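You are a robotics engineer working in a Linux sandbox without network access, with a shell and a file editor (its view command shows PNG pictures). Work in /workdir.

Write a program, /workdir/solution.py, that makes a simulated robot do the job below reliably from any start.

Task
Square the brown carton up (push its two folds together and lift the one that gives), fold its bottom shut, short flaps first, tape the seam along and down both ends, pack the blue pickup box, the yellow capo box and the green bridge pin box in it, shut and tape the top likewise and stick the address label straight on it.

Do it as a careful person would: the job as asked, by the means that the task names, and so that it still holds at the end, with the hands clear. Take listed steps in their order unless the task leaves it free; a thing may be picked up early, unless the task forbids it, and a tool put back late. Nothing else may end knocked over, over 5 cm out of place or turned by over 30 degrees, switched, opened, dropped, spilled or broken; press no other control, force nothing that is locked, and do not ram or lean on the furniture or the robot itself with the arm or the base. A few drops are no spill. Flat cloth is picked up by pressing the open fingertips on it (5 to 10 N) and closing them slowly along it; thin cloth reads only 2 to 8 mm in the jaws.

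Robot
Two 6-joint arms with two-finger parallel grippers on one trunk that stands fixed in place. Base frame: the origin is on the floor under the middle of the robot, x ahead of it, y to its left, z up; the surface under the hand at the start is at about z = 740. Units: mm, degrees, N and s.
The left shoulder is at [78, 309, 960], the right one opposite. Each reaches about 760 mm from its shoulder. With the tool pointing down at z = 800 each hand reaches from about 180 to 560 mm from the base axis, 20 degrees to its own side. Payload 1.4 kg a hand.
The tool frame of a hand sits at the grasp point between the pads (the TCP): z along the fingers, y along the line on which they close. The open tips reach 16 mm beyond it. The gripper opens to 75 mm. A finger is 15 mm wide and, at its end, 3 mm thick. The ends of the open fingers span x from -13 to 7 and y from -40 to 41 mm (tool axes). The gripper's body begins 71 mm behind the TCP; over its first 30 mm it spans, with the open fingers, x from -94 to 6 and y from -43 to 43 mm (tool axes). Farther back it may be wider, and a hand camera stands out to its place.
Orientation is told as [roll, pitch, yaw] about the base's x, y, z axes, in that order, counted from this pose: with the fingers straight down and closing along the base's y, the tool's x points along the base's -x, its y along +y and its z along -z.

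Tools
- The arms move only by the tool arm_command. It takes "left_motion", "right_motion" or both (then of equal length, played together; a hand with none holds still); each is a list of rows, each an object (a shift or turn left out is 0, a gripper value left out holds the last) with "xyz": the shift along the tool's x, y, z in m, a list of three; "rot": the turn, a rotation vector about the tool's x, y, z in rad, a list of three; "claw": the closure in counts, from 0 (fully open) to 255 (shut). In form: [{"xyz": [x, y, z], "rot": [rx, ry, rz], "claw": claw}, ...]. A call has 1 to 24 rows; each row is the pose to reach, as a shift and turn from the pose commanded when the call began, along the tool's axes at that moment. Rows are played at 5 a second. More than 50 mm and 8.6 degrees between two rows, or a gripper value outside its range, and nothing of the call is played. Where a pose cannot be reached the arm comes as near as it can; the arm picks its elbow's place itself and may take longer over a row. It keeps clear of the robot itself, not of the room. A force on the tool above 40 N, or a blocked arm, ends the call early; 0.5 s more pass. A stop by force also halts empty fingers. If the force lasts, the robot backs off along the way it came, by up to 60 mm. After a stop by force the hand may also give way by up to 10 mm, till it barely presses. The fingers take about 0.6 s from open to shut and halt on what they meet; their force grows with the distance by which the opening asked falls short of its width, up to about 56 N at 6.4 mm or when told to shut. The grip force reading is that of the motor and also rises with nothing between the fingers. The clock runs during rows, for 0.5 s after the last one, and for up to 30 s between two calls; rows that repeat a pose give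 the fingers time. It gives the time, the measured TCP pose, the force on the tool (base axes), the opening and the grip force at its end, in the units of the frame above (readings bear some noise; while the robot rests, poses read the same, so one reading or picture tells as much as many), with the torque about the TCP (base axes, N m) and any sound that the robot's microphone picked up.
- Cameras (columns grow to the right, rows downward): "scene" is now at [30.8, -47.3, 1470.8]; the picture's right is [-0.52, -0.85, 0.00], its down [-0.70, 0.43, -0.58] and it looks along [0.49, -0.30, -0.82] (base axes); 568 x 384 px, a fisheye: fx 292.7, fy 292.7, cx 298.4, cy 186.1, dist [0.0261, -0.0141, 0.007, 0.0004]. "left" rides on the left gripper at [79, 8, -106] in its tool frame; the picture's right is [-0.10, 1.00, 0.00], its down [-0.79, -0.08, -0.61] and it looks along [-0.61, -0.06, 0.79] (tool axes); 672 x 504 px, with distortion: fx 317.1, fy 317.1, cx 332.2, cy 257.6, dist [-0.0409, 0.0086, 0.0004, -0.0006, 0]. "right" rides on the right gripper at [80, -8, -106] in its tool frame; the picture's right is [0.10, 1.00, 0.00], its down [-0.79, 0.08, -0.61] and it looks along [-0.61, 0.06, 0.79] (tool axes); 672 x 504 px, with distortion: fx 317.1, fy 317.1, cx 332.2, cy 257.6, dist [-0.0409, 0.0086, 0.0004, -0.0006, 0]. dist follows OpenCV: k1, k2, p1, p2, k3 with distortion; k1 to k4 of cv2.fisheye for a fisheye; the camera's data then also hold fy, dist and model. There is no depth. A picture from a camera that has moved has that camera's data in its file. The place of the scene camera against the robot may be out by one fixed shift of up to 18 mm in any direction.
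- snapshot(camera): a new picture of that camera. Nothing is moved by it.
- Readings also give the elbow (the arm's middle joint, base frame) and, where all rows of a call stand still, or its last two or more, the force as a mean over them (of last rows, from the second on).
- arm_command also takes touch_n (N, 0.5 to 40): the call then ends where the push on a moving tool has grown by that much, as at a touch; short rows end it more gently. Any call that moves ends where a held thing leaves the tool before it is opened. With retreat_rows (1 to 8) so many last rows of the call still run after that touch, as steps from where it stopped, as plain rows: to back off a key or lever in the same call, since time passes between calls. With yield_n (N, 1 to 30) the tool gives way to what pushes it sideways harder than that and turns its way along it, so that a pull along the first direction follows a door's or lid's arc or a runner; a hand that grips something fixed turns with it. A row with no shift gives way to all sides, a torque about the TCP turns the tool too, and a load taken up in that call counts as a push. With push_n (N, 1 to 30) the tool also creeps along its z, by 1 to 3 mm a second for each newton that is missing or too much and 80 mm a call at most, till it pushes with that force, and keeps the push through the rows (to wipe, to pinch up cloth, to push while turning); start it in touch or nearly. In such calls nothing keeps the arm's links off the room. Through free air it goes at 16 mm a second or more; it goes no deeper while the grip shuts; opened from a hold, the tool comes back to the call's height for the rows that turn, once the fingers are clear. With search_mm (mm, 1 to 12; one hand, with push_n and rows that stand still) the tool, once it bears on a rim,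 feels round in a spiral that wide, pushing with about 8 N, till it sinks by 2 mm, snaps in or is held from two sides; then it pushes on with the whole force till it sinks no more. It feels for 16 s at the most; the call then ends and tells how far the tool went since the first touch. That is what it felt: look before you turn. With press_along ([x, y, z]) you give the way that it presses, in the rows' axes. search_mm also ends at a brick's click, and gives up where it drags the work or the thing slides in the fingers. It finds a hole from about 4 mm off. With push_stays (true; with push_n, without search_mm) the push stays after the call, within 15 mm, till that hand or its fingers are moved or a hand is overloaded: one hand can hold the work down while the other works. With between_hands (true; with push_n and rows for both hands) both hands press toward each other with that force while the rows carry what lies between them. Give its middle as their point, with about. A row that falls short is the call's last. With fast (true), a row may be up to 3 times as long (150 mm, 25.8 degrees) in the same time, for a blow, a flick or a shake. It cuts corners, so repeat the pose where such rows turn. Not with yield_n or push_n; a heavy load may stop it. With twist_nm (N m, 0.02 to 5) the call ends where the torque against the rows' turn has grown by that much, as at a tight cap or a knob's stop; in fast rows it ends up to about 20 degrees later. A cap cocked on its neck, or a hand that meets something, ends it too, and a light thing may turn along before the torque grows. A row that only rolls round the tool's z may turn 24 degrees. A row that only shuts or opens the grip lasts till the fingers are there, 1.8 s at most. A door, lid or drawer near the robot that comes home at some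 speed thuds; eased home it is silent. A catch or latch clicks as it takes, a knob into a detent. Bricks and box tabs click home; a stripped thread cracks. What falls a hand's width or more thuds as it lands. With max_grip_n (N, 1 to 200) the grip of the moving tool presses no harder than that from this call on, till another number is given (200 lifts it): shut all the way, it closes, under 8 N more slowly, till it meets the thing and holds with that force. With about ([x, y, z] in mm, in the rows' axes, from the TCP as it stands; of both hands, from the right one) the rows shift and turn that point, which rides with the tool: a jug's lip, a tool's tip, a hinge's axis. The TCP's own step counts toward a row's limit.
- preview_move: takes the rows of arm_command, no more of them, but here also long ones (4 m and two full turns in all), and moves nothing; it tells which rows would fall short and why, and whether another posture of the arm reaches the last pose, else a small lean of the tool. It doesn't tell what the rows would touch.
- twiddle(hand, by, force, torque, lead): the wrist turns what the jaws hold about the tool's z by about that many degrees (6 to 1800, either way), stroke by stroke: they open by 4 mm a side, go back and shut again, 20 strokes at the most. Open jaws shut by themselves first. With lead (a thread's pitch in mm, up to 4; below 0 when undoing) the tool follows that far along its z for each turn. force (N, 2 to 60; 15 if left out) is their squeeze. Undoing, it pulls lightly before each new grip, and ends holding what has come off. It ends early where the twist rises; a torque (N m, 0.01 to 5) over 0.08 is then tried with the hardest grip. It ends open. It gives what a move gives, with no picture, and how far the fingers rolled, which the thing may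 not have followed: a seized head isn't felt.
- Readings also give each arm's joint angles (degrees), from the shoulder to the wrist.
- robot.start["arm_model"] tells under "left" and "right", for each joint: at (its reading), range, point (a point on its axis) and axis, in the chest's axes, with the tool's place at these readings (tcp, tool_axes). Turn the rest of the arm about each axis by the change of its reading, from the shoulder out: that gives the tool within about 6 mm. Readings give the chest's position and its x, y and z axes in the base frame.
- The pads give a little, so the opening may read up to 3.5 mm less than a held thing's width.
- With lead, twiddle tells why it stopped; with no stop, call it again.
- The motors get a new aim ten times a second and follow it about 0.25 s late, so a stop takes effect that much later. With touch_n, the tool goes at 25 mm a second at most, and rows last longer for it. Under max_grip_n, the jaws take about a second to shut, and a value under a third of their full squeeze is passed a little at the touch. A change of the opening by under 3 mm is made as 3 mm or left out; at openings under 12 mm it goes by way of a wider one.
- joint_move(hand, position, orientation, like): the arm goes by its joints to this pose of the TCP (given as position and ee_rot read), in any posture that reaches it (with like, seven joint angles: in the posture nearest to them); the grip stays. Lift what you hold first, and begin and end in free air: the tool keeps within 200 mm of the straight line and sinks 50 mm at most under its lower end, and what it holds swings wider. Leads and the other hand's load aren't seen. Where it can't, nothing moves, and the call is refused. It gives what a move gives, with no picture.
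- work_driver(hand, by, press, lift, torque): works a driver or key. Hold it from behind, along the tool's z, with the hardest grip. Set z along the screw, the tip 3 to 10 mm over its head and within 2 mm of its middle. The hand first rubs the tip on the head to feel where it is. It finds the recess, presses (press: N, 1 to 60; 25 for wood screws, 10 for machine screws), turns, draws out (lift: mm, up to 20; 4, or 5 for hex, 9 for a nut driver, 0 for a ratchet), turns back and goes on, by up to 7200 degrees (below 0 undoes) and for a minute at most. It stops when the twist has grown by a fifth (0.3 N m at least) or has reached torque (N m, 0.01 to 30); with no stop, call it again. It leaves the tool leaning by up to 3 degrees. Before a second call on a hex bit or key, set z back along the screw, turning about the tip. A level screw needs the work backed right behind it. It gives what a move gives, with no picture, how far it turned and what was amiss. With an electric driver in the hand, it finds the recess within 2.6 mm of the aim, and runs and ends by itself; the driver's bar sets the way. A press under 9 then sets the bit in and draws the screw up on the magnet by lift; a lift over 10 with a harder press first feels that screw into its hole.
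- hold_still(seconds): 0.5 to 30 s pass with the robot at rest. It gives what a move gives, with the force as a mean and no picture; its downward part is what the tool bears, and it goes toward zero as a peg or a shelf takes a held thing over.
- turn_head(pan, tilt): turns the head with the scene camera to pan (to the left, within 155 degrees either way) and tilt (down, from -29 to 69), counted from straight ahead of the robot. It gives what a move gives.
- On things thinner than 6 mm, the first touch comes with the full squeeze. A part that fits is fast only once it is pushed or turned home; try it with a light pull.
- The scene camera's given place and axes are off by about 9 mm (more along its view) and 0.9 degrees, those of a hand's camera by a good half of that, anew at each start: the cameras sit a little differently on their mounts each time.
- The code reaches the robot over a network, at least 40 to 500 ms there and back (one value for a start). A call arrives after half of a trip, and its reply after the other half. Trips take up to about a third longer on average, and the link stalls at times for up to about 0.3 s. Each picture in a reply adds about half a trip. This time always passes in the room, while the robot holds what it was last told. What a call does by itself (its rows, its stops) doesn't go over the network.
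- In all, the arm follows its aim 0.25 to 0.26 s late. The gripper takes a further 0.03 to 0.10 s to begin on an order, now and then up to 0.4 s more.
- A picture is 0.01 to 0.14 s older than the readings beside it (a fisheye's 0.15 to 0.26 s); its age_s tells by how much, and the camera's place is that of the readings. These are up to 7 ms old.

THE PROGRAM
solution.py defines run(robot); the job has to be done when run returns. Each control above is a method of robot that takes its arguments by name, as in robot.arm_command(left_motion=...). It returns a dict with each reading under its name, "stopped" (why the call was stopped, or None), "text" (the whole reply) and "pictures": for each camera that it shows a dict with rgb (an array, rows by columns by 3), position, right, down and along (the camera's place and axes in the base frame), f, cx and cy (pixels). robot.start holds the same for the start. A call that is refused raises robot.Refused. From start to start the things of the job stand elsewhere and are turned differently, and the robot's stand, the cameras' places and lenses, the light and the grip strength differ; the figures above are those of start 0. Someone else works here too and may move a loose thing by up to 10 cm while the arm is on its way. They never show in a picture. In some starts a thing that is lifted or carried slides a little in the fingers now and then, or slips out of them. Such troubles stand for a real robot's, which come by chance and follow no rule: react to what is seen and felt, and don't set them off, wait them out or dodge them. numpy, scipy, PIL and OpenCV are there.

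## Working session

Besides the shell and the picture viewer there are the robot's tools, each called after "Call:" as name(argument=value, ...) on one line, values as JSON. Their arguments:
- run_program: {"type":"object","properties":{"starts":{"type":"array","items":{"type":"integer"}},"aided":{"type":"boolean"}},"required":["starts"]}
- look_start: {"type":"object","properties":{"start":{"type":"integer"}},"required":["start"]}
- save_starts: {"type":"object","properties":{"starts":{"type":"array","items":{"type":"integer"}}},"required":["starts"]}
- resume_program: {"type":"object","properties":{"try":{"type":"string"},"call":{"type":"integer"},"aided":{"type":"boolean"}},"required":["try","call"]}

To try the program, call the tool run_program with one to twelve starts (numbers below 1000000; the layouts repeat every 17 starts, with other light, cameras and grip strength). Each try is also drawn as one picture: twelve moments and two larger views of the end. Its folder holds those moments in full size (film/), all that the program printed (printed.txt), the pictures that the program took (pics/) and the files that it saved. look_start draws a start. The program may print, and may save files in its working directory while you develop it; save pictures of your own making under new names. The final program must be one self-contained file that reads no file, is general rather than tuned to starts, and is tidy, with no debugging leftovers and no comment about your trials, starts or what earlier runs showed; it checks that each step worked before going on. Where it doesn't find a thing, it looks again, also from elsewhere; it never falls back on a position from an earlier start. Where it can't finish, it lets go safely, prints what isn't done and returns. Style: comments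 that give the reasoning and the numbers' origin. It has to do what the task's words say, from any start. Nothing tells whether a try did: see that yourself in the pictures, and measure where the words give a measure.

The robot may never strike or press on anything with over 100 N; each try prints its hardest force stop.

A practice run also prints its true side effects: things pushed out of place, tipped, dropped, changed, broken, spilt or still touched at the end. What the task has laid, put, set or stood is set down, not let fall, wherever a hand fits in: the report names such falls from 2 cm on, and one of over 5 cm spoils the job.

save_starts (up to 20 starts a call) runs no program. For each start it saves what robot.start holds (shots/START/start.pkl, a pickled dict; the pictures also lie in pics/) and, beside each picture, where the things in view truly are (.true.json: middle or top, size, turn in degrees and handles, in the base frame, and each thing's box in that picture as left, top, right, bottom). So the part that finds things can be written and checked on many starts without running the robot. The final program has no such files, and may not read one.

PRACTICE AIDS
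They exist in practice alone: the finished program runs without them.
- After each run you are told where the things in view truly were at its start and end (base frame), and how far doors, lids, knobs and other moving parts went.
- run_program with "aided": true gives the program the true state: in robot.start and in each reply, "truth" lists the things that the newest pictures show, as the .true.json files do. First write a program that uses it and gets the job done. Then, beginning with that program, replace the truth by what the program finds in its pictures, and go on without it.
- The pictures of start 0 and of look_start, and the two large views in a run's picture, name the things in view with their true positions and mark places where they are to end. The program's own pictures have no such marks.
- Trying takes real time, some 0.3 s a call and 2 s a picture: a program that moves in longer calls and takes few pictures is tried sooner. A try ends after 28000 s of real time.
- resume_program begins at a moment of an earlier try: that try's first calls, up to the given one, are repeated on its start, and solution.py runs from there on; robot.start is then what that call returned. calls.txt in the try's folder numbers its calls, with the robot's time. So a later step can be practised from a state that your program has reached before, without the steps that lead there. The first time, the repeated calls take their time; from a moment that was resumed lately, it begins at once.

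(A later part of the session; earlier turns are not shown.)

```bash
cd /workdir; cat src/f_carton.py
```

```text
# ------------------------------------------------------ work on the carton

# Where the carton stands for each kind of work: the ys and yaws for Bench.spot. Elsewhere a wrist comes
# to its limit, or an arm too near the other one.
FOR_SHORT_FLAPS = (-180, -165, -130), (-88, -88, -86)
FOR_LONG_FLAPS = (-260, -240, -210), (-90, -88, -84)
FOR_PACKING = (-225, -225, -215), (-82, -82, -82)
FOR_TAPE = (-215, -215, -215), (-70, -60, -54)
SLANTS = (22, 15, 8, 0, -8)


def pinching(arm, flap, end, slant, along, depth, back=0):
    """The pose at which a hand holds a long flap: coming from its own side, slanted to the flap's edge."""
    inward, u = -end * flap.R[:, 1], flap.R[:, 0] * arm.side * np.sign(flap.R[1, 0])
    return Pose(flap.p - (along + 10 * back) * u + (depth - FLAP / 2 - back * (depth + 22)) * inward,
                axes(cosd(slant) * u + sind(slant) * inward, cosd(slant) * inward - sind(slant) * u))


def by_corner(arm, carton, side, angle, force, back, slant):
    """The pose at which a hand holds an upper long flap by its corner, and presses down 64 mm inside the wall."""
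    end, wall = carton.upper_end, carton.wall(side)
    pose = pinching(arm, carton.flap(side, end, angle), end, slant, LONG / 2 - 14 + 42 * back, 12)
    return pose.pushing(-force * Z, pose.p + (64 - (pose.p - wall.p) @ wall.R[:, 2]) * wall.R[:, 2])


def off_place(carton, goal):
    """How far the carton is from the goal, in mm; a degree counts as three."""
    return max(np.linalg.norm((carton.middle - goal.middle)[:2]), 3 * abs(yaw_of(carton.R) - yaw_of(goal.R)))


class Folder(Bench):
    """The steps that square, turn and fold the carton."""

    @property
    def weight(self):
        """Of the carton with what is in it (N)."""
        return 1.0 + 1.3 * len(self.packed)

    def square_up(self):
        """Pushes the folds together, lifts the right one, and bends it far over: a crease gives back 50 degrees."""
        body, left, right = self.body, self.left, self.right
        u, start = self.carton.R[:, 0], max(2, min(self.carton.square, 80))

        def at(angle):
            """The carton on its way up; it is pushed to the right to make room for the left hand."""
            return Carton(self.carton.p + 85 * u * np.clip((angle - 88) / 4, 0, 1), self.carton.R, angle)

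        def hold(angle, force, y, roll, R):
            # The flat carton opens only if it is pushed below the hinge of its left fold, 3.5 mm above the table.
            # So the jaws are open at first, and just the thin end of the lower finger meets the fold.
            R = R @ rpy(-np.interp(angle, (88, 92), (roll, 57)), 0, 0)
            out, up = (np.interp(angle, (70, 88), span) for span in ((0, 6), (0, 25)))
            edge = at(angle).at(-LONG / 2 - 2 - out - 7.5 * abs(u @ R[:, 0]), y, up - CARD / 2 + 7.5 * abs(R[2, 0]))
            down = np.interp(angle, (55, 70), (7, 0)) * (force > 0)     # planted on the table, it stands firm
            return tip_at(edge + jaws(angle) / 2 * np.sign(R[2, 1]) * R[:, 1], R).pushing(force * u - down * Z, edge)

        def jaws(angle):
            return 60 * (angle < 21)        # from there on, the upper finger would be in the wall's way

        def lead(angle, force, y, R):
            # The fold lies against the side of the right fingers, 18 mm up, where they are 10 mm from
            # their middle; from 110 degrees on, their tip bears on the wall.
            depth = np.clip(angle / 5, 4, 18)
            out = CARD + 3 + depth * max(0.385, -cosd(angle) / sind(angle))
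            tip = at(angle).at(LONG / 2 + WIDE * cosd(angle) + out, y, WIDE * sind(angle) - depth)
            along = unit(at(angle).at(-LONG / 2, y) - tip) - np.clip((angle - 100) / 50, 0, 1) * Z
            return tip_at(tip, R).pushing(force * unit(along), tip)

        near = {a: self.around(at(a)) for a in (2, 46, 88, 92, 135)}
        shape, options = self.shape(left, 0), []
        for y, roll, pitch, yaw in itertools.product((0, -25, 25, -42, 42), (30, 35, 42, 50), (0, 8, 16, 24), (0, 12, -12, 25, 38)):
            way = (y, roll, self.carton.R @ rot_z(90 + yaw) @ rot_y(-pitch))
            stations = [(hold(22, 0, *way).shifted(-8 * u), near[2]), (hold(46, 30, *way), near[88]), (hold(92, 6, *way), near[92])]
            # Pitched, the finger's end must lead with its lower corner.
            cost = abs(y) / 300 + pitch / (100 if yaw > 0 else 20) + abs(yaw) / 100 + abs(roll - 35) / 40
            options.append((cost, shape, stations, way))
        by_left = best_of(options, "hold the left fold")
        options = []
        for pitch, yaw in itertools.product((0, 15, 28, -12), (0, 15, -15)):
            way = (by_left[0], self.carton.R @ rot_z(90 + yaw) @ rpy(0, -pitch, 0))
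            stations = [(lead(a, f, *way), near[a]) for a, f in ((2, 30), (46, 10), (88, 5), (92, 5), (135, 8))]
            options.append((abs(pitch) / 100 + abs(yaw) / 100, self.shape(right, 0), stations, way))
        by_right = best_of(options, "lead the right fold")

        def beside(up):
            return {left: hold(start, 0, *by_left).shifted(-8 * u + up * Z), right: lead(start, 0, *by_right).shifted(10 * u + up * Z)}

        def push(*steps):
            """Goes through (angle, force) steps, each but the first with the number of rows that it takes."""
            rows = [row for a, b in zip(steps, steps[1:]) for row in np.linspace(a[:2], b[:2], b[2] + 1)[1:]]
            body.play({left: [hold(a, f, *by_left) for a, f in rows], right: [lead(a, f, *by_right) for a, f in rows]},
                      {left: jaws(steps[-1][0])})

        def span():
            return np.linalg.norm(right.pose.p + TIP * right.pose.R[:, 2] - self.carton.at(-LONG / 2, by_left[0]))

        self.approach(lambda: beside(30), {left: jaws(start), right: 0})
        self.expected = at(92).folded(85)
        body.move(beside(3), speed=30)
        body.settle(left, right, within=2)
        # The left finger comes down on the table first, lest it pass over the thin fold.
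        body.move({left: hold(min(start, 50), 0, *by_left).shifted(-4 * u - 2 * Z).pushing(-5 * Z)}, speed=15)
        body.move({right: lead(start, 2, *by_right)}, speed=15)
        if start < 12:
            push((start, 2), (start, 10, 4), (11, 13, 5), (11, 13, 2))
            flat_span = span()
            for force in (26, 31, 35):      # it takes 18 N or more to get the folds off dead centre
                push((11, 13), (13, force, 7), (13, force, 2), (20, 20, 3))
                DEV.note('   ', force, round(span() - flat_span, 1))  #dev
                push((22, 18), (22, 18, 3), (36, 13, 5), (36, 13, 1))
                DEV.note('   ', force, round(span() - flat_span, 1))  #dev
                if span() < flat_span - 10:     # open to 36 degrees, the folds are 17 mm nearer
                    break
                push((36, 13), (22, 13, 5))
                push((20, 13), (20, 13, 3), (11, 13, 4))
            else:
                raise Trouble("the carton does not open")
            push((36, 13), (54, 6, 6), (88, 3, 12), (88, 3, 2))
        else:
            push((max(start, 22), 2), (max(start, 22), 6, 3), (max(start, 54), 5, 8), (88, 3, 12), (88, 3, 2))
        body.settle(left, within=6)     # on the table, the fingertip would jam as it pushes on
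        push((88, 3), (92, 3, 9), (120, 4, 10), (137, 5, 7), (137, 8, 4), (132, 3, 4), (92, 0, 10))
        body.move({left: left.goal.shifted(-25 * u + 15 * Z), right: right.goal.shifted(40 * u + 10 * Z)}, speed=60)

    # ---------------------------------------------------------------- turning

    def slide(self, goal):
        """Moves the carton over the table between the fingertips, low down, where they don't skew it."""
        body, sense = self.body, np.sign(turn_of(goal.R @ self.carton.R.T)[2])
        way = self.carton.way_to(goal, 12)
        near = [(carton, self.around(carton)) for carton in way[::4]]

        def press(arm, carton, gap, lean, aside, follow, spin):
            wall = carton.wall(arm.name)
            spot = wall.at(z=-CARD / 2) + wall.R[:, :2] @ (-np.round(wall.R[2, :2]) * (wall.half[:2] - 32))
            spot = spot + 32 * sense * arm.side * np.cross(Z, carton.R[:, 0])       # off the middle, to turn it
            u = rot_z(aside) @ (follow * carton.R[:, 0] + (1 - follow) * way[6].R[:, 0])
            return touching(spot, wall.R[:, 2], leaning(-arm.side * u, lean, np.cross(u, Z)) @ rot_z(spin)).shifted(-gap * wall.R[:, 2])

        hows = {}
        for arm in body.arms:
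            shape = self.shape(arm, 0)
            hows[arm] = best_of([(abs(how[0] - 32) / 60 + abs(how[1]) / 100 + (1 - how[2]) / 10 + abs(how[3]) / 200, shape,
                                  [(press(arm, carton, 0, *how), around) for carton, around in near] +
                                  [(press(arm, carton, 15, *how), around) for carton, around in (near[0], near[-1])], how)
                                 for how in itertools.product((26, 32, 40, 50, 62), (0, 15, -15, 30, -30, -45), (1, 0.5, 0), (0, 45, -45))],
                                "slide the carton")
        self.approach(lambda: {arm: press(arm, self.carton, 15, *how) for arm, how in hows.items()}, dict.fromkeys(hows, 0))
        self.expected = goal = self.carton.set_down(goal.middle, goal.R)
        way = self.carton.way_to(goal, 8 + int(off_place(self.carton, goal) / 12))
        body.move({arm: press(arm, way[0], -5, *how) for arm, how in hows.items()}, speed=30)
        body.play({arm: [press(arm, carton, -5, *how).pushing(1.5 * self.weight * carton.wall(arm.name).R[:, 2])
                         for carton in way[:1] * 2 + way + way[-1:]] for arm, how in hows.items()})
        body.move({arm: press(arm, goal, 15, *how) for arm, how in hows.items()}, speed=40)

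    def stand_up(self, may_slide):
        """Takes the lying carton by the upper flap of its bottom, and rolls it over onto its top flaps.

        The flap's crease would not bear the carton, so its far edge stays on the table all the way. Where
        the hand can't get at the flap, the carton is only slid to a better place.
        """
        body, arm, key = self.body, self.left, ("back", -1)
        goal = self.spot(self.carton.placed(0, 0, 0, BOTTOM_UP), *FOR_SHORT_FLAPS)
        bends = np.interp(range(25), (0, 16, 24), (25, 25, 0))      # the hand leads by what the crease gives

        def grasp(carton, bend, back, slant, along):
            flap, u = carton.flap(*key, -bend), carton.R[:, 0]
            inward = flap.R[:, 1]
            return Pose(flap.p + along * u + (18 - FLAP / 2 - 40 * back) * inward - back * 10 * u,
                        axes(cosd(slant) * u + sind(slant) * inward, inward))

        def entry(carton, back, *how):
            return Pose(grasp(carton, -carton.flaps[key], back, *how).p, grasp(carton, bends[0], back, *how).R)

        options, shape, things = [], self.shape(arm, 30), self.things()
        places = [self.carton.placed(goal.middle[0] + dx, goal.middle[1] + dy, yaw)
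                  for dx in (-25, 0, 25) for dy in (-20, 15) for yaw in (-108, -98, -88)] if may_slide else []
        for first in [self.carton] + places:
            way = first.way_to(goal, 6)
            near = [self.around(carton, [key]) for carton in way]
            cost = off_place(first, self.carton) / 2000 + 0.3 * (first is not self.carton)
            cost += np.linalg.norm((first.middle - goal.middle)[:2]) / 400
            cost += max(0, 10 - min(room_between(carton.blocks(), things) for carton in way)) / 8
            for how in itertools.product((22, 30, 40, 50), (0, -20, -40)):
                stations = [(entry(first, back, *how), near[0]) for back in (1, 0)] + [(grasp(goal, 0, 1, *how), near[-1])]
                stations += [(grasp(carton, bend, 0, *how), around) for carton, bend, around in zip(way, bends[::4], near)]
                options.append((cost + abs(how[1] + 20) / 150 + abs(how[0] - 30) / 60, shape, stations, (first, *how)))
        while True:
            first, *how = best_of(options, "stand the carton up")
            if first is self.carton:
                break
            try:
                return self.slide(first)
            except Unreachable:
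                options = [option for option in options if option[-1][0] is not first]
        self.approach(lambda: {arm: entry(self.carton, 1, *how)}, {arm: 40})
        body.move({arm: entry(self.carton, 0, *how)}, speed=50)
        body.move({arm: grasp(self.carton, bends[0], 0, *how)}, speed=30, widths={arm: 0})
        self.seize(arm, "flap", 1.2, 6)
        self.expected = goal = self.carton.set_down(goal.middle, goal.R)
        body.play({arm: [grasp(carton, bend, 0, *how).pushing(0.6 * Z) for carton, bend in zip(self.carton.way_to(goal, 24), bends)]})
        body.move({arm: [grasp(goal, 0, 0, *how)] * 3})
        body.grip({arm: 24})
        body.move({arm: grasp(goal, 0, 1, *how)}, speed=60)

    def tip_over(self, toward):
        """Turns the carton a quarter about its length, on the shortest way toward the given roll.

        The fingertips squeeze its ends 6 cm off its middle of mass, on the side that is to come up, so it
        swings round by its own weight as they lift it.
        """
        body, force = self.body, 5.0
        roll = self.carton.roll + (90 if (toward - self.carton.roll) % 360 == 90 else -90)
        goal = self.spot(self.carton.placed(0, 0, 0, toward), *(FOR_PACKING if self.taped else FOR_SHORT_FLAPS))
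        yaw = yaw_of(goal.R) if roll % 180 else (yaw_of(goal.R) + yaw_of(self.carton.R)) / 2
        goal = self.carton.placed(*goal.middle[:2], yaw, roll)
        pivot = goal.R[2, 1:] * [48, 60] - self.carton.R[2, 1:] * [32, 8]
        near = [(carton, self.around(carton)) for carton in self.carton.way_to(goal, 3)]

        def press(arm, carton, gap, lean, aside, spin):
            inward = -arm.side * carton.R[:, 0]
            spot = carton.middle + carton.R @ [arm.side * (LONG / 2 + CARD), *pivot]
            R = leaning(rot_z(aside) @ inward, lean, np.cross(carton.R[:, 0], Z)) @ rot_z(spin)
            return touching(spot, inward, R).shifted(-gap * inward)

        hows = {}
        for arm in body.arms:
            shape = self.shape(arm, 0)
            hows[arm] = best_of([(abs(how[0] - 45) / 60 + abs(abs(how[1]) - 15) / 100 + abs(how[2]) / 300, shape,
                                  [(press(arm, carton, 0, *how), around) for carton, around in near] +
                                  [(press(arm, carton, 15, *how), around) for carton, around in (near[0], near[-1])], how)
                                 for how in itertools.product((32, 40, 50, 60), (0, 15, -15, 30, -30, -40, -50), (0, 30, -30))],
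                                "turn the carton")
        self.approach(lambda: {arm: press(arm, self.carton, 15, *how) for arm, how in hows.items()}, dict.fromkeys(hows, 0))
        self.expected, first = goal, self.carton
        steps = [(first, 0, newtons) for newtons in np.linspace(0, force, 5)]
        steps += [(carton, lift, force) for carton, lift in zip(first.way_to(goal, 24), np.interp(range(25), (0, 8, 18, 24), (0, 8, 8, 0)))]
        steps += [(goal, -3, newtons) for newtons in np.linspace(force, 0, 6)]
        body.move({arm: press(arm, first, -2, *how) for arm, how in hows.items()}, speed=30)
        body.play({arm: [press(arm, carton, -2, *how).shifted(lift * Z).pushing(-newtons * arm.side * carton.R[:, 0] + 0.06 * lift * Z)
                         for carton, lift, newtons in steps] for arm, how in hows.items()})
        body.move({arm: press(arm, goal, 15, *how) for arm, how in hows.items()}, speed=40)

    # ---------------------------------------------------------------- folding

    def drag(self, arm, grasp, goal):
        """Moves the carton to the goal by a flap. grasp gives the hand's pose for any place of the carton."""
        goal = self.carton.set_down(goal.middle, goal.R)
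        if off_place(self.carton, goal) > 12:
            self.expected = goal
            lift = self.weight / 3 * Z      # lightened, it drags less on the soft arm
            self.body.move({arm: [grasp(carton).pushing(lift) for carton in self.carton.way_to(goal, 4)] + [grasp(goal)]}, speed=40, spin=15)
            self.body.settle(arm, within=4)
            self.carton = goal

    def fold_short(self, arm):
        """Folds the short flap on this arm's side, while the other hand holds the near long flap.

        As long as the carton is a mere tube, a push anywhere but right beside the held wall would shear it.
        """
        body, other, end, held = self.body, self.other(arm), self.carton.upper_end, self.carton.near_side
        key, shape, holder = (held, end), self.shape(arm, 0), self.shape(other, 30)
        goal = self.spot(self.carton, *FOR_SHORT_FLAPS)
        later = self.spot_for_long_flaps(self.carton) if arm is self.left else goal

        def grasp(carton, hold, back=0):
            return pinching(other, carton.flap(*key), end, *hold, 18, back)

        def bent(carton, angle):
            return carton.folded(np.interp(angle, (0, 25), (carton.square, 89)), held).bent({(arm.name, end): angle})

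        def on_flap(carton, angle, force, lean, pitch, spin):
            inward, near = -arm.side * carton.R[:, 0], -carton.wall(held).R[:, 2]
            flap, late = bent(carton, angle).flap(arm.name, end), np.interp(angle, (55, 100), (0, 1))
            lean = np.interp(angle, (100, 135), (lean, min(0.7 * lean, 25)))
            R = axes(np.tan(np.radians([lean, pitch])) @ [inward, -near] - Z, near) @ rot_z(-late * spin * arm.side)
            beside = max((35 if self.taped else 11) + np.tan(np.radians(pitch)) * (FLAP + 4 - 62 * cosd(angle)),
                         np.interp(angle + 12 * arm.side, (45, 100, 120, 150), (0, 90, 90, 65)))
            spot = flap.at(x=np.sign(flap.R[:, 0] @ near) * (WIDE / 2 - beside), y=end * (62 - FLAP / 2), z=-CARD / 2)
            return touching(spot, flap.R[:, 2], R).pushing(force * flap.R[:, 2], spot)

        def pushes(carton, holds):
            """The options for the pushing hand, with each of these (cost, hold) of the other one."""
            angles = (-18, 15, 45, 70, 90, 115, 135, 147)
            ways = {how: [on_flap(carton, a, 5 * (a > 0), *how) for a in angles]
                    for how in itertools.product((5, 15, 25, 35, 44), (0, 4, 8, 12, 18, 24), (90, 70, 110))}
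            for cost, hold in holds:
                near = [self.around(bent(carton, max(a, 0)), other=(self.shape(other, 3), grasp(carton, hold))) for a in angles]
                for how, way in ways.items():
                    yield cost + abs(how[0] - 15) / 80 + how[1] / 30 + abs(how[2] - 90) / 200, shape, list(zip(way, near)), (hold, how)

        def push(poses):
            body.play({arm: poses, other: [holding.pushing(-pose.force * [1, 1, 0], pose.p) for pose in poses]})
            DEV.watched(self, 'push', arm)  #dev

        places, holds = [(carton, self.around(carton, [key])) for carton in (self.carton, goal, later)], []
        for hold in itertools.product((22, 30, 38, 45, 55, 65, 72, 80, 90), (50, 70, 88, 97)):
            found = ease(holder, [(grasp(carton, hold, back), around) for carton, around in places for back in (0, 1)], 0)
            if found > 0:
                holds.append((0.6 * (1 - found) + abs(hold[0] - 45) / 100 + abs((70 if arm is self.right else 88) - hold[1]) / 60, hold))
        hold, _ = best_of(pushes(goal, sorted(holds)[:5]), "fold a short flap")
        self.approach(lambda: {other: grasp(self.carton, hold, 1)}, {other: 34})
        body.move({other: grasp(self.carton, hold)}, speed=60)
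        self.seize(other, "flap", 1.2, 6)
        self.drag(other, lambda carton: grasp(carton, hold), goal)
        holding, start = other.goal, self.carton.flaps[arm.name, end]
        _, how = best_of(pushes(self.carton, [(0, hold)]), "fold a short flap", -1)
        self.approach(lambda: {arm: on_flap(self.carton, start - 18, 0, *how)}, {arm: 0})
        carton, self.expected = self.carton, bent(self.carton, 85)
        push([on_flap(carton, a, np.interp(a - start, (0, 35), (1, 5.5)), *how) for a in np.arange(start - 14, 86, 4.5)])
        # The flap's corners catch on the rim unless the carton is square within 3 degrees. So the finger
        # lets up, which frees it of its friction, and rocks the carton through square as it comes down again.
        squaring = -unit(arm.side * carton.R[:, 2] + (1 if held == "front" else -1) * carton.R[:, 0])
        for bias in (0, 2, -2, 3):
            push([on_flap(carton, a, np.interp(a, (60, 85), (0.5, 4)), *how) for a in (80, 70, 62, 62, 70, 80, 88)])
            push([on_flap(carton, a, 4, *how).pushing((bias + n) * squaring)
                  for a, n in zip(range(91, 120, 3), (1, 2, 2, 0, -2, -2, 0, 2, 1, 0))])
            DEV.note('      depth', round(arm.pose.p[2] - on_flap(carton, 90, 0, *how).p[2]))  #dev
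            if arm.pose.p[2] < on_flap(carton, 106, 0, *how).p[2]:
                push([on_flap(carton, a, 5, *how) for a in (*range(120, 150, 5), 148, 148)])
                break
        push([on_flap(carton, a, np.interp(a, (80, 145), (0, 4)), *how) for a in (135, 120, 110, 100, 90, 80, 70)[bias != 0:]])
        body.move({arm: arm.goal.shifted(30 * Z)})
        self.carton = self.expected
        if arm is self.left:
            self.travel({arm: lookout(arm)}, exact=False)
            self.drag(other, lambda carton: grasp(carton, hold), later)
        body.grip({other: 30})
        body.move({other: grasp(self.carton, hold, 1)}, speed=60)

    def crease(self, side):
        """Squeezes a folded short flap against its wall, so that it stays down by itself.

        A crease keeps about half of its greatest bend. The jaws stand astride the wall, so the carton
        feels no push.
        """
        body, arm, end = self.body, self.right, self.carton.upper_end
        key = (side, end)

        def astride(depth, gap, width, lean, across):
            wall = self.carton.wall(side)
            far, hinge = wall.R[:, 0] * np.sign(wall.R[0, 0]), self.carton.flap(*key, 0).at(y=-end * FLAP / 2)
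            return tip_at(hinge + across * far - depth * Z + (width / 2 - CARD / 2 - gap) * wall.R[:, 2], leaning(far, lean, -far))

        shape, around = self.shape(arm, 52), self.around(without=[key])
        how = best_of([(how[0] / 100 + abs(how[1]) / 200, shape,
                        [(astride(depth, 5, 52, *how), around) for depth in (-50, 30)] + [(astride(30, 0, 10, *how), around)], how)
                       for how in itertools.product((0, 8, 16, 24), range(-30, 31, 10))], "crease a flap")
        self.approach(lambda: {arm: astride(-50, 6, 52, *how)}, {arm: 52})
        self.expected = self.carton.bent({key: 92})
        body.move({arm: [astride(depth, 6, 52, *how).pushing(-force * Z) for depth, force in ((-25, 0), (0, 7), (15, 7), (30, 6))]}, speed=35)
        DEV.watched(self, 'astride', arm)  #dev
        if arm.pose.p[2] > arm.goal.p[2] + 20:
            raise Trouble("the fingers don't get down astride the wall")
        for width, force in ((36, 4), (14, 3)):
            body.move({arm: astride(30, 0, width, *how).pushing(-force * Z)}, speed=20, widths={arm: width})
        body.move({arm: astride(30, 6, 52, *how).pushing(-2 * Z)}, speed=40, widths={arm: 52})
        body.move({arm: astride(-40, 6, 52, *how)}, speed=60)

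    def spot_for_long_flaps(self, carton, without=()):
        shape, bare = self.shape(self.left, 30), Obstacles([])

        def hardship(carton):
            return 1 - min(max(ease(shape, [(by_corner(self.left, carton, side, *step, slant), bare)
                                            for step in ((88, 8, 0), (52, 0, 1), (0, 0, 1))], -1) for slant in SLANTS)
                           for side in ("front", "back"))
        return self.spot(carton, *FOR_LONG_FLAPS, hardship, without)

    def fold_long(self, side):
        """Takes a long flap by its left corner and rolls it down. By the near one, it then drags the carton to be taped.

        The crease yields at 0.5 N m, which would tip the carton over. Pressed down with 8 N, 6 cm
        inside the wall, the carton stands firm, and the table takes all of the load.
        """
        body, arm, end = self.body, self.left, self.carton.upper_end
        key = (side, end)
        goal = self.spot(self.carton, *FOR_TAPE) if side == self.carton.near_side else self.carton

        def grasp(carton, *how):
            return by_corner(arm, carton, side, *how)

        shape, before, after = self.shape(arm, 30), self.around(without=[key]), self.around(goal, [key])
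        slant = best_of([(abs(slant - 22) / 120, shape,
                          [(grasp(self.carton, *step, slant), before) for step in ((None, 0, 1), (None, 0, 0), (35, 8, 0), (55, 8, 0))] +
                          [(grasp(self.carton, 88, 8, 0, slant), Obstacles([]))] + [(grasp(goal, 50, 0, back, slant), after) for back in (0, 1)],
                          slant) for slant in SLANTS], "hold a long flap")
        self.approach(lambda: {arm: grasp(self.carton, None, 0, 1, slant)}, {arm: 34})
        body.move({arm: grasp(self.carton, None, 0, 0, slant)}, speed=50)
        self.seize(arm, "flap", 1.2, 6)
        first = self.carton.flaps[key]
        self.carton = self.carton.bent({key: 48})
        body.play({arm: [grasp(self.carton, a, min(8, 1 + (a - first) / 4), 0, slant) for a in (*np.arange(first + 5, 87, 5), 88, 88, 88)]})
        DEV.watched(self, 'rolled', arm)  #dev
        body.play({arm: [grasp(self.carton, a, max(0, a - 54) / 4, 0, slant) for a in (*range(80, 54, -5), 52, 52)]})
        if side == self.carton.near_side:
            self.drag(arm, lambda carton: grasp(carton, 52, 0, 0, slant), goal)
        body.grip({arm: 30})
        body.move({arm: grasp(self.carton, 50, 0, 1, slant)}, speed=60)
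```

```bash
cd /workdir; cat src/g_tape.py
```

```text
# ------------------------------------------------------------------ taping

def shifted_gun(gun, by, degrees):
    """The lying gun, shifted, and turned about its middle."""
    R = rot_z(degrees) @ gun.R
    return Pose(gun.p + by + (gun.R - R) @ GUN_MIDDLE, R)


def gun_offset(gun, goal):
    return goal.p + goal.R @ GUN_MIDDLE - gun.p - gun.R @ GUN_MIDDLE, wrap(yaw_of(goal.R) - yaw_of(gun.R))


def gun_apart(gun, goal):
    """How far the gun is from the goal, in mm; a degree counts as two."""
    shift, degrees = gun_offset(gun, goal)
    return max(np.linalg.norm(shift[:2]), 2 * abs(degrees))


def tape_shown(views, carton, others):
    """Which share of its right leg, of the seam and of its left leg shows tape; 1 for a part that is hidden."""
    edge, shares = LONG / 2 + CARD + np.pi / 2 * ROLLER, []
    for first, last in ((-edge - 40, -edge - 6), (-LONG / 2 + 5, LONG / 2 - 5), (edge + 6, edge + 40)):
        spots = np.array([roller + (ROLLER + 1) * press * 0.85 + w * np.cross(carton.way, Z) for w in (-10, 10)
                          for roller, press in (on_seam(carton, s) for s in np.arange(first, last, 5))])
        seen = [view.sees(spots, carton.blocks() + others) for view in views]
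        found = sum(sees * sample(view.paint("tape"), view.pixels(spots)) for view, sees in zip(views, seen))
        shown = sum(seen) > 0
        DEV.tape(views, seen, spots)  #dev
        shares.append(np.mean(found[shown] > 0.4 * sum(seen)[shown]) if shown.sum() > 4 else 1.0)
    return shares


class Taper(Folder):
    """The steps with the tape gun."""

    def recheck_gun(self, views):
        gun = find_gun(views, self.carton.blocks(), self.gun)
        if not gun or np.linalg.norm(gun_offset(self.gun, gun)[0]) > 20:
            raise Trouble("the gun is not where it was")
        self.gun = gun
        DEV.watched(self, 'gun')  #dev

    def at_handle(self, gun, up=0.0):
        """The right hand's pose for taking the gun, with the camera toward its head: only so can the wrist stand it up."""
        return wielding(gun_in_tool(SLANT), gun.p + up * Z, gun.R)

    def gun_room(self, gun):
        return min(self.right.room(self.at_handle(gun, up)) for up in (0, 80))

    def gun_spot(self):
        """A place for the gun that is out of the carton's way, and at which the wrist can turn round to take it."""
        upright = self.carton.placed(0, 0, 0, UPRIGHT)
        cartons = [self.carton, self.spot_for_long_flaps(upright, ["gun"]), self.spot(upright, *FOR_TAPE, without=["gun"])]
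        near, spots = self.things(["gun"]) + [carton.wall(side) for carton in cartons for side in carton.SIDES], []
        for dx, dy in itertools.product(range(-180, 91, 30), range(-150, 61, 30)):
            turned = (shifted_gun(self.gun, np.array([dx, dy, 0]), degrees) for degrees in range(0, 100, 3))
            spots += itertools.islice((gun for gun in turned if self.gun_room(gun) > (3 if dx == dy == 0 and gun_apart(gun, self.gun) < 1 else 8)), 1)

        def cost(gun):
            return (gun_apart(self.gun, gun) / 300 + max(0, 50 - room_between(gun_blocks(gun), near)) / 30 +
                    max(0, 10 - room_between(gun_blocks(gun), self.neighbours())) / 8 +
                    max(0, self.front + 75 - (gun.p + gun.R @ GUN_MIDDLE)[0]) / 10)
        if not spots:
            raise Unreachable("no way to take the gun")
        DEV.note('dry', 'gun spot', gun_offset(self.gun, min(spots, key=cost)), round(min(map(cost, spots)), 2))  #dev
        return min(spots, key=cost)

    def shift_gun(self, goal):
        """Drags the gun over the table by its handle, with the camera toward the robot."""
        body, arm = self.body, self.right

        def grasp(t, up, along, pitch):
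            shift, degrees = gun_offset(self.gun, goal)
            gun = shifted_gun(self.gun, t * shift * [1, 1, 0], t * degrees)
            return Pose(gun.p + gun.R @ [along, *HANDLE[1:]] + up * Z, gun.R @ rpy(0, pitch, 0))

        shape, free = self.shape(arm, 50), self.around(without=["gun"])
        beside = [Obstacles(gun_blocks(gun)[1:]) for gun in (self.gun, goal)]
        how = best_of([((-200 - how[0]) / 150 + abs(how[1] + 15) / 100, shape,
                        [(grasp(t, up, *how), around) for t in (0, 1) for up in (0, 60) for around in (free, beside[t])], how)
                       for how in itertools.product((-200, -215, -235), (0, -8, -15, -25, -35))], "drag the gun")
        self.approach(lambda: {arm: grasp(0, 60, *how)}, {arm: 50}, self.recheck_gun)
        body.move({arm: grasp(0, 0, *how)}, speed=50)
        self.seize(arm, "gun", 16, 27)
        body.move({arm: [grasp(t, 0, *how).pushing(2 * Z) for t in np.linspace(0, 1, 6)] + [grasp(1, 0, *how)]}, speed=50, spin=20)
        body.settle(arm, within=3)
        body.grip({arm: 50})
        body.move({arm: grasp(1, 60, *how)}, speed=80)
        self.gun = goal

    def hold_gun(self, held):
        self.held, arm = held, self.right
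        arm.load = np.column_stack([held.p + GUN_BALLS[:, :3] @ held.R.T, GUN_BALLS[:, 3]])
        arm.weight, arm.weight_at = GUN_WEIGHT, held.p + held.R @ GUN_MIDDLE

    def take_gun(self):
        body, arm = self.body, self.right
        self.approach(lambda: {arm: self.at_handle(self.gun, 70)}, {arm: 60}, self.recheck_gun)
        body.move({arm: self.at_handle(self.gun)}, speed=50)
        body.settle(arm, within=2)
        self.seize(arm, "gun", 16, 27)
        self.hold_gun(gun_in_tool(SLANT))
        DEV.in_hand(self, 'taken')  #dev
        body.move({arm: [self.at_handle(self.gun, up) for up in (0, 80)]}, speed=60)

    def put_gun_down(self):
        body, arm = self.body, self.right
        grasp = wielding(self.held, self.gun.p, self.gun.R)
        self.travel({arm: grasp.shifted(60 * Z)})
        DEV.in_hand(self, 'back')  #dev
        body.move({arm: [grasp.shifted(8 * Z)]}, speed=50)
        body.move({arm: [grasp, grasp.pushing(-arm.weight * Z, grasp.p + grasp.R @ arm.weight_at)]}, speed=15)
        arm.load, arm.weight, self.held = None, 0.0, None
        body.move({arm: grasp})
        body.grip({arm: 55})
        body.move({arm: grasp.shifted(70 * Z)}, speed=80)

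    def fingertips(self, s, w, above, force, lean, heading, roll):
        """The left hand's pose with its fingertips on the shut face, s mm along the seam and w mm behind it."""
        way = self.carton.way
        toward, tip = -rot_z(heading) @ way, self.carton.middle + s * way + w * np.cross(way, Z) + (FACE + above) * Z
        return touching(tip, -Z, leaning(toward, lean, -toward) @ rot_z(roll)).pushing(-force * Z, tip)

    def shut(self):
        return self.carton.bent({(side, self.carton.upper_end): 90 for side in Carton.SIDES})

    def hold_shut(self):
        """Presses both long flaps down with the left hand, a fingertip on each; the jaws close as they sink."""
        body, arm = self.body, self.left
        shape, around = self.shape(arm, OPEN), self.around(self.shut())
        lean = best_of([(lean / 100, shape, [(self.fingertips(60, 0, *step, lean, 0, 0), around) for step in ((70, 0), (0, 14))], lean)
                        for lean in (42, 46, 52, 60)], "hold the flaps shut")
        self.approach(lambda: {arm: self.fingertips(60, 0, 75, 0, lean, 0, 0)}, {arm: OPEN})
        for above, force, width in ((42, 0, OPEN), (25, 5, 62), (13, 8, 44), (3, 12, 28), (0, 14, 18)):
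            body.move({arm: self.fingertips(60, 0, above, force, lean, 0, 0)}, speed=30, widths={arm: width})
        DEV.watched(self, 'shut', arm)  #dev
        if abs(arm.pose.p[2] - arm.goal.p[2]) > 14:
            raise Trouble("the long flaps don't go down together")
        self.expected, self.carton = self.carton, self.shut()

    def rolling(self, s, lean, force, gap=0.0):
        roller, press = on_seam(self.carton, s)
        return wielding(self.held, roller - gap * press, gun_axes(self.carton.way, lean)).pushing(force * press, roller)

    def lay_strip(self):
        """Lays one strip: up the right end, along the seam and down the left end.

        The tape sticks under 4 N or more. On an edge that push would throw the soft arm off its way,
        so the roller goes round the edges just clear of them.
        """
        body, left, right = self.body, self.left, self.right
        top, edge = LONG / 2 + CARD - 10, LONG / 2 + CARD + np.pi / 2 * ROLLER
        wall, foot = edge + 12, edge + LEG
        aside = Pose([330, 380, 1080], rpy(0, -30, 10))

        def roll(*steps, speed=30):
            rows = right.line([self.rolling(*step) for step in steps], speed)
            body.play({right: rows, left: [hold.pushing(-0.6 * row.force * [1, 1, 0]) for row in rows]} if hold.force.any() else {right: rows})
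            DEV.rolled(self, steps[-1])  #dev

        def feel(s, lean):
            """Rests the roller on a face, too lightly to stick, and so learns where that face is."""
            body.settle(right)
            for _ in range(5):
                roll((s, lean, 0), (s, lean, 2), speed=15)
                roller, press = on_seam(self.carton, s)
                beyond = (right.pose.p + right.pose.R @ self.held.p - roller) @ press
                self.carton = self.carton.moved(self.carton.middle + beyond * press, self.carton.R)
                if abs(beyond) < 3:
                    return
            raise Trouble("the roller does not find the carton")

        def round_edge(first, last, leans):
            roll((first, leans[0], 0, 0), *[(s, lean, 0, 6) for s, lean in zip(np.linspace(first, last, 5), np.linspace(*leans, 5))])

        def let_go():
            body.move({left: [Pose(left.pose.p, left.goal.R), Pose(left.pose.p + 45 * unit(Z - left.goal.R[:, 2]), left.goal.R)]}, speed=60)

        self.travel({right: self.rolling(-foot, -5, 0, 50)}, exact=False)
        DEV.in_hand(self, 'upright')  #dev
        self.hold_shut()
        hold = left.goal
        body.move({right: self.rolling(-foot, -5, 0, 10)}, speed=60)
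        feel(-foot, -5)
        roll((-foot, -5, 6), (-wall, -5, 6))
        round_edge(-wall, -top, (-5, 0))
        feel(-top, 0)
        roll((-top, 0, 7), (0, 5, 7))
        # Half of the strip holds the flaps. The left hand makes room, and comes back behind the gun.
        let_go()
        last_leg = [self.rolling(s, 49, force) for s, force in ((top, 0), (wall, 6), (foot, 6))]
        shape, behind = self.shape(left, 0), self.around(other=(self.shape(right), *last_leg))
        how = best_of([(abs(how[0] - 50) / 300 + how[1] / 200 + how[2] / 100 + abs(how[3] + 30) / 300 + abs(how[4]) / 600, shape,
                        [(self.fingertips(*how[:2], above, force, *how[2:]), behind) for above, force in ((0, 13), (30, 0))], how)
                       for how in itertools.product((50, 85, 15), (32, 45, 58), (46, 54, 62, 75), range(-70, -9, 15), range(-90, 46, 45))],
                      "steady the carton")
        self.travel({left: aside}, {left: 0}, exact=False)
        hold = left.goal
        roll((top, 35, 7))
        roll((top, 35, 2), (top, 49, 1))
        self.travel({left: self.fingertips(*how[:2], 30, 0, *how[2:])})
        body.move({left: [self.fingertips(*how[:2], 0, force, *how[2:]) for force in (0, 14)]}, speed=25)
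        hold = left.goal
        round_edge(top, wall + 3, (49, 49))
        feel(wall + 3, 49)
        roll((wall + 3, 49, 5), (foot + 5, 49, 5))
        roll((foot + 5, 33, 5))     # below 41 degrees the blade bears on the wall, and cuts
        roll((foot + 5, 45, 0), (foot + 5, 45, 0, 10))
        let_go()
        self.travel({left: aside}, exact=False)
        body.move({right: self.rolling(foot, 30, 0, 35).shifted(90 * Z)}, speed=80)
        self.expected = None

    def tape(self):
        self.take_gun()
        self.lay_strip()
        self.put_gun_down()
        views, carton = self.watch(), self.carton
        end = carton.middle - LONG / 2 * carton.way
        views += self.look_from(self.right, [end - far * carton.way + [back, 0, up] for far, back, up in
                                             ((200, -100, 160), (180, -160, 170), (160, -200, 200))], end)
        shares = tape_shown(views, carton, self.things())
        DEV.note('tape', np.round(shares, 2).tolist(), self.body.heard)  #dev
        if min(shares) > 0.8 or DEV.trust:  #dev
            self.taped.add(carton.upper_end)
            self.carton = self.shut()
```

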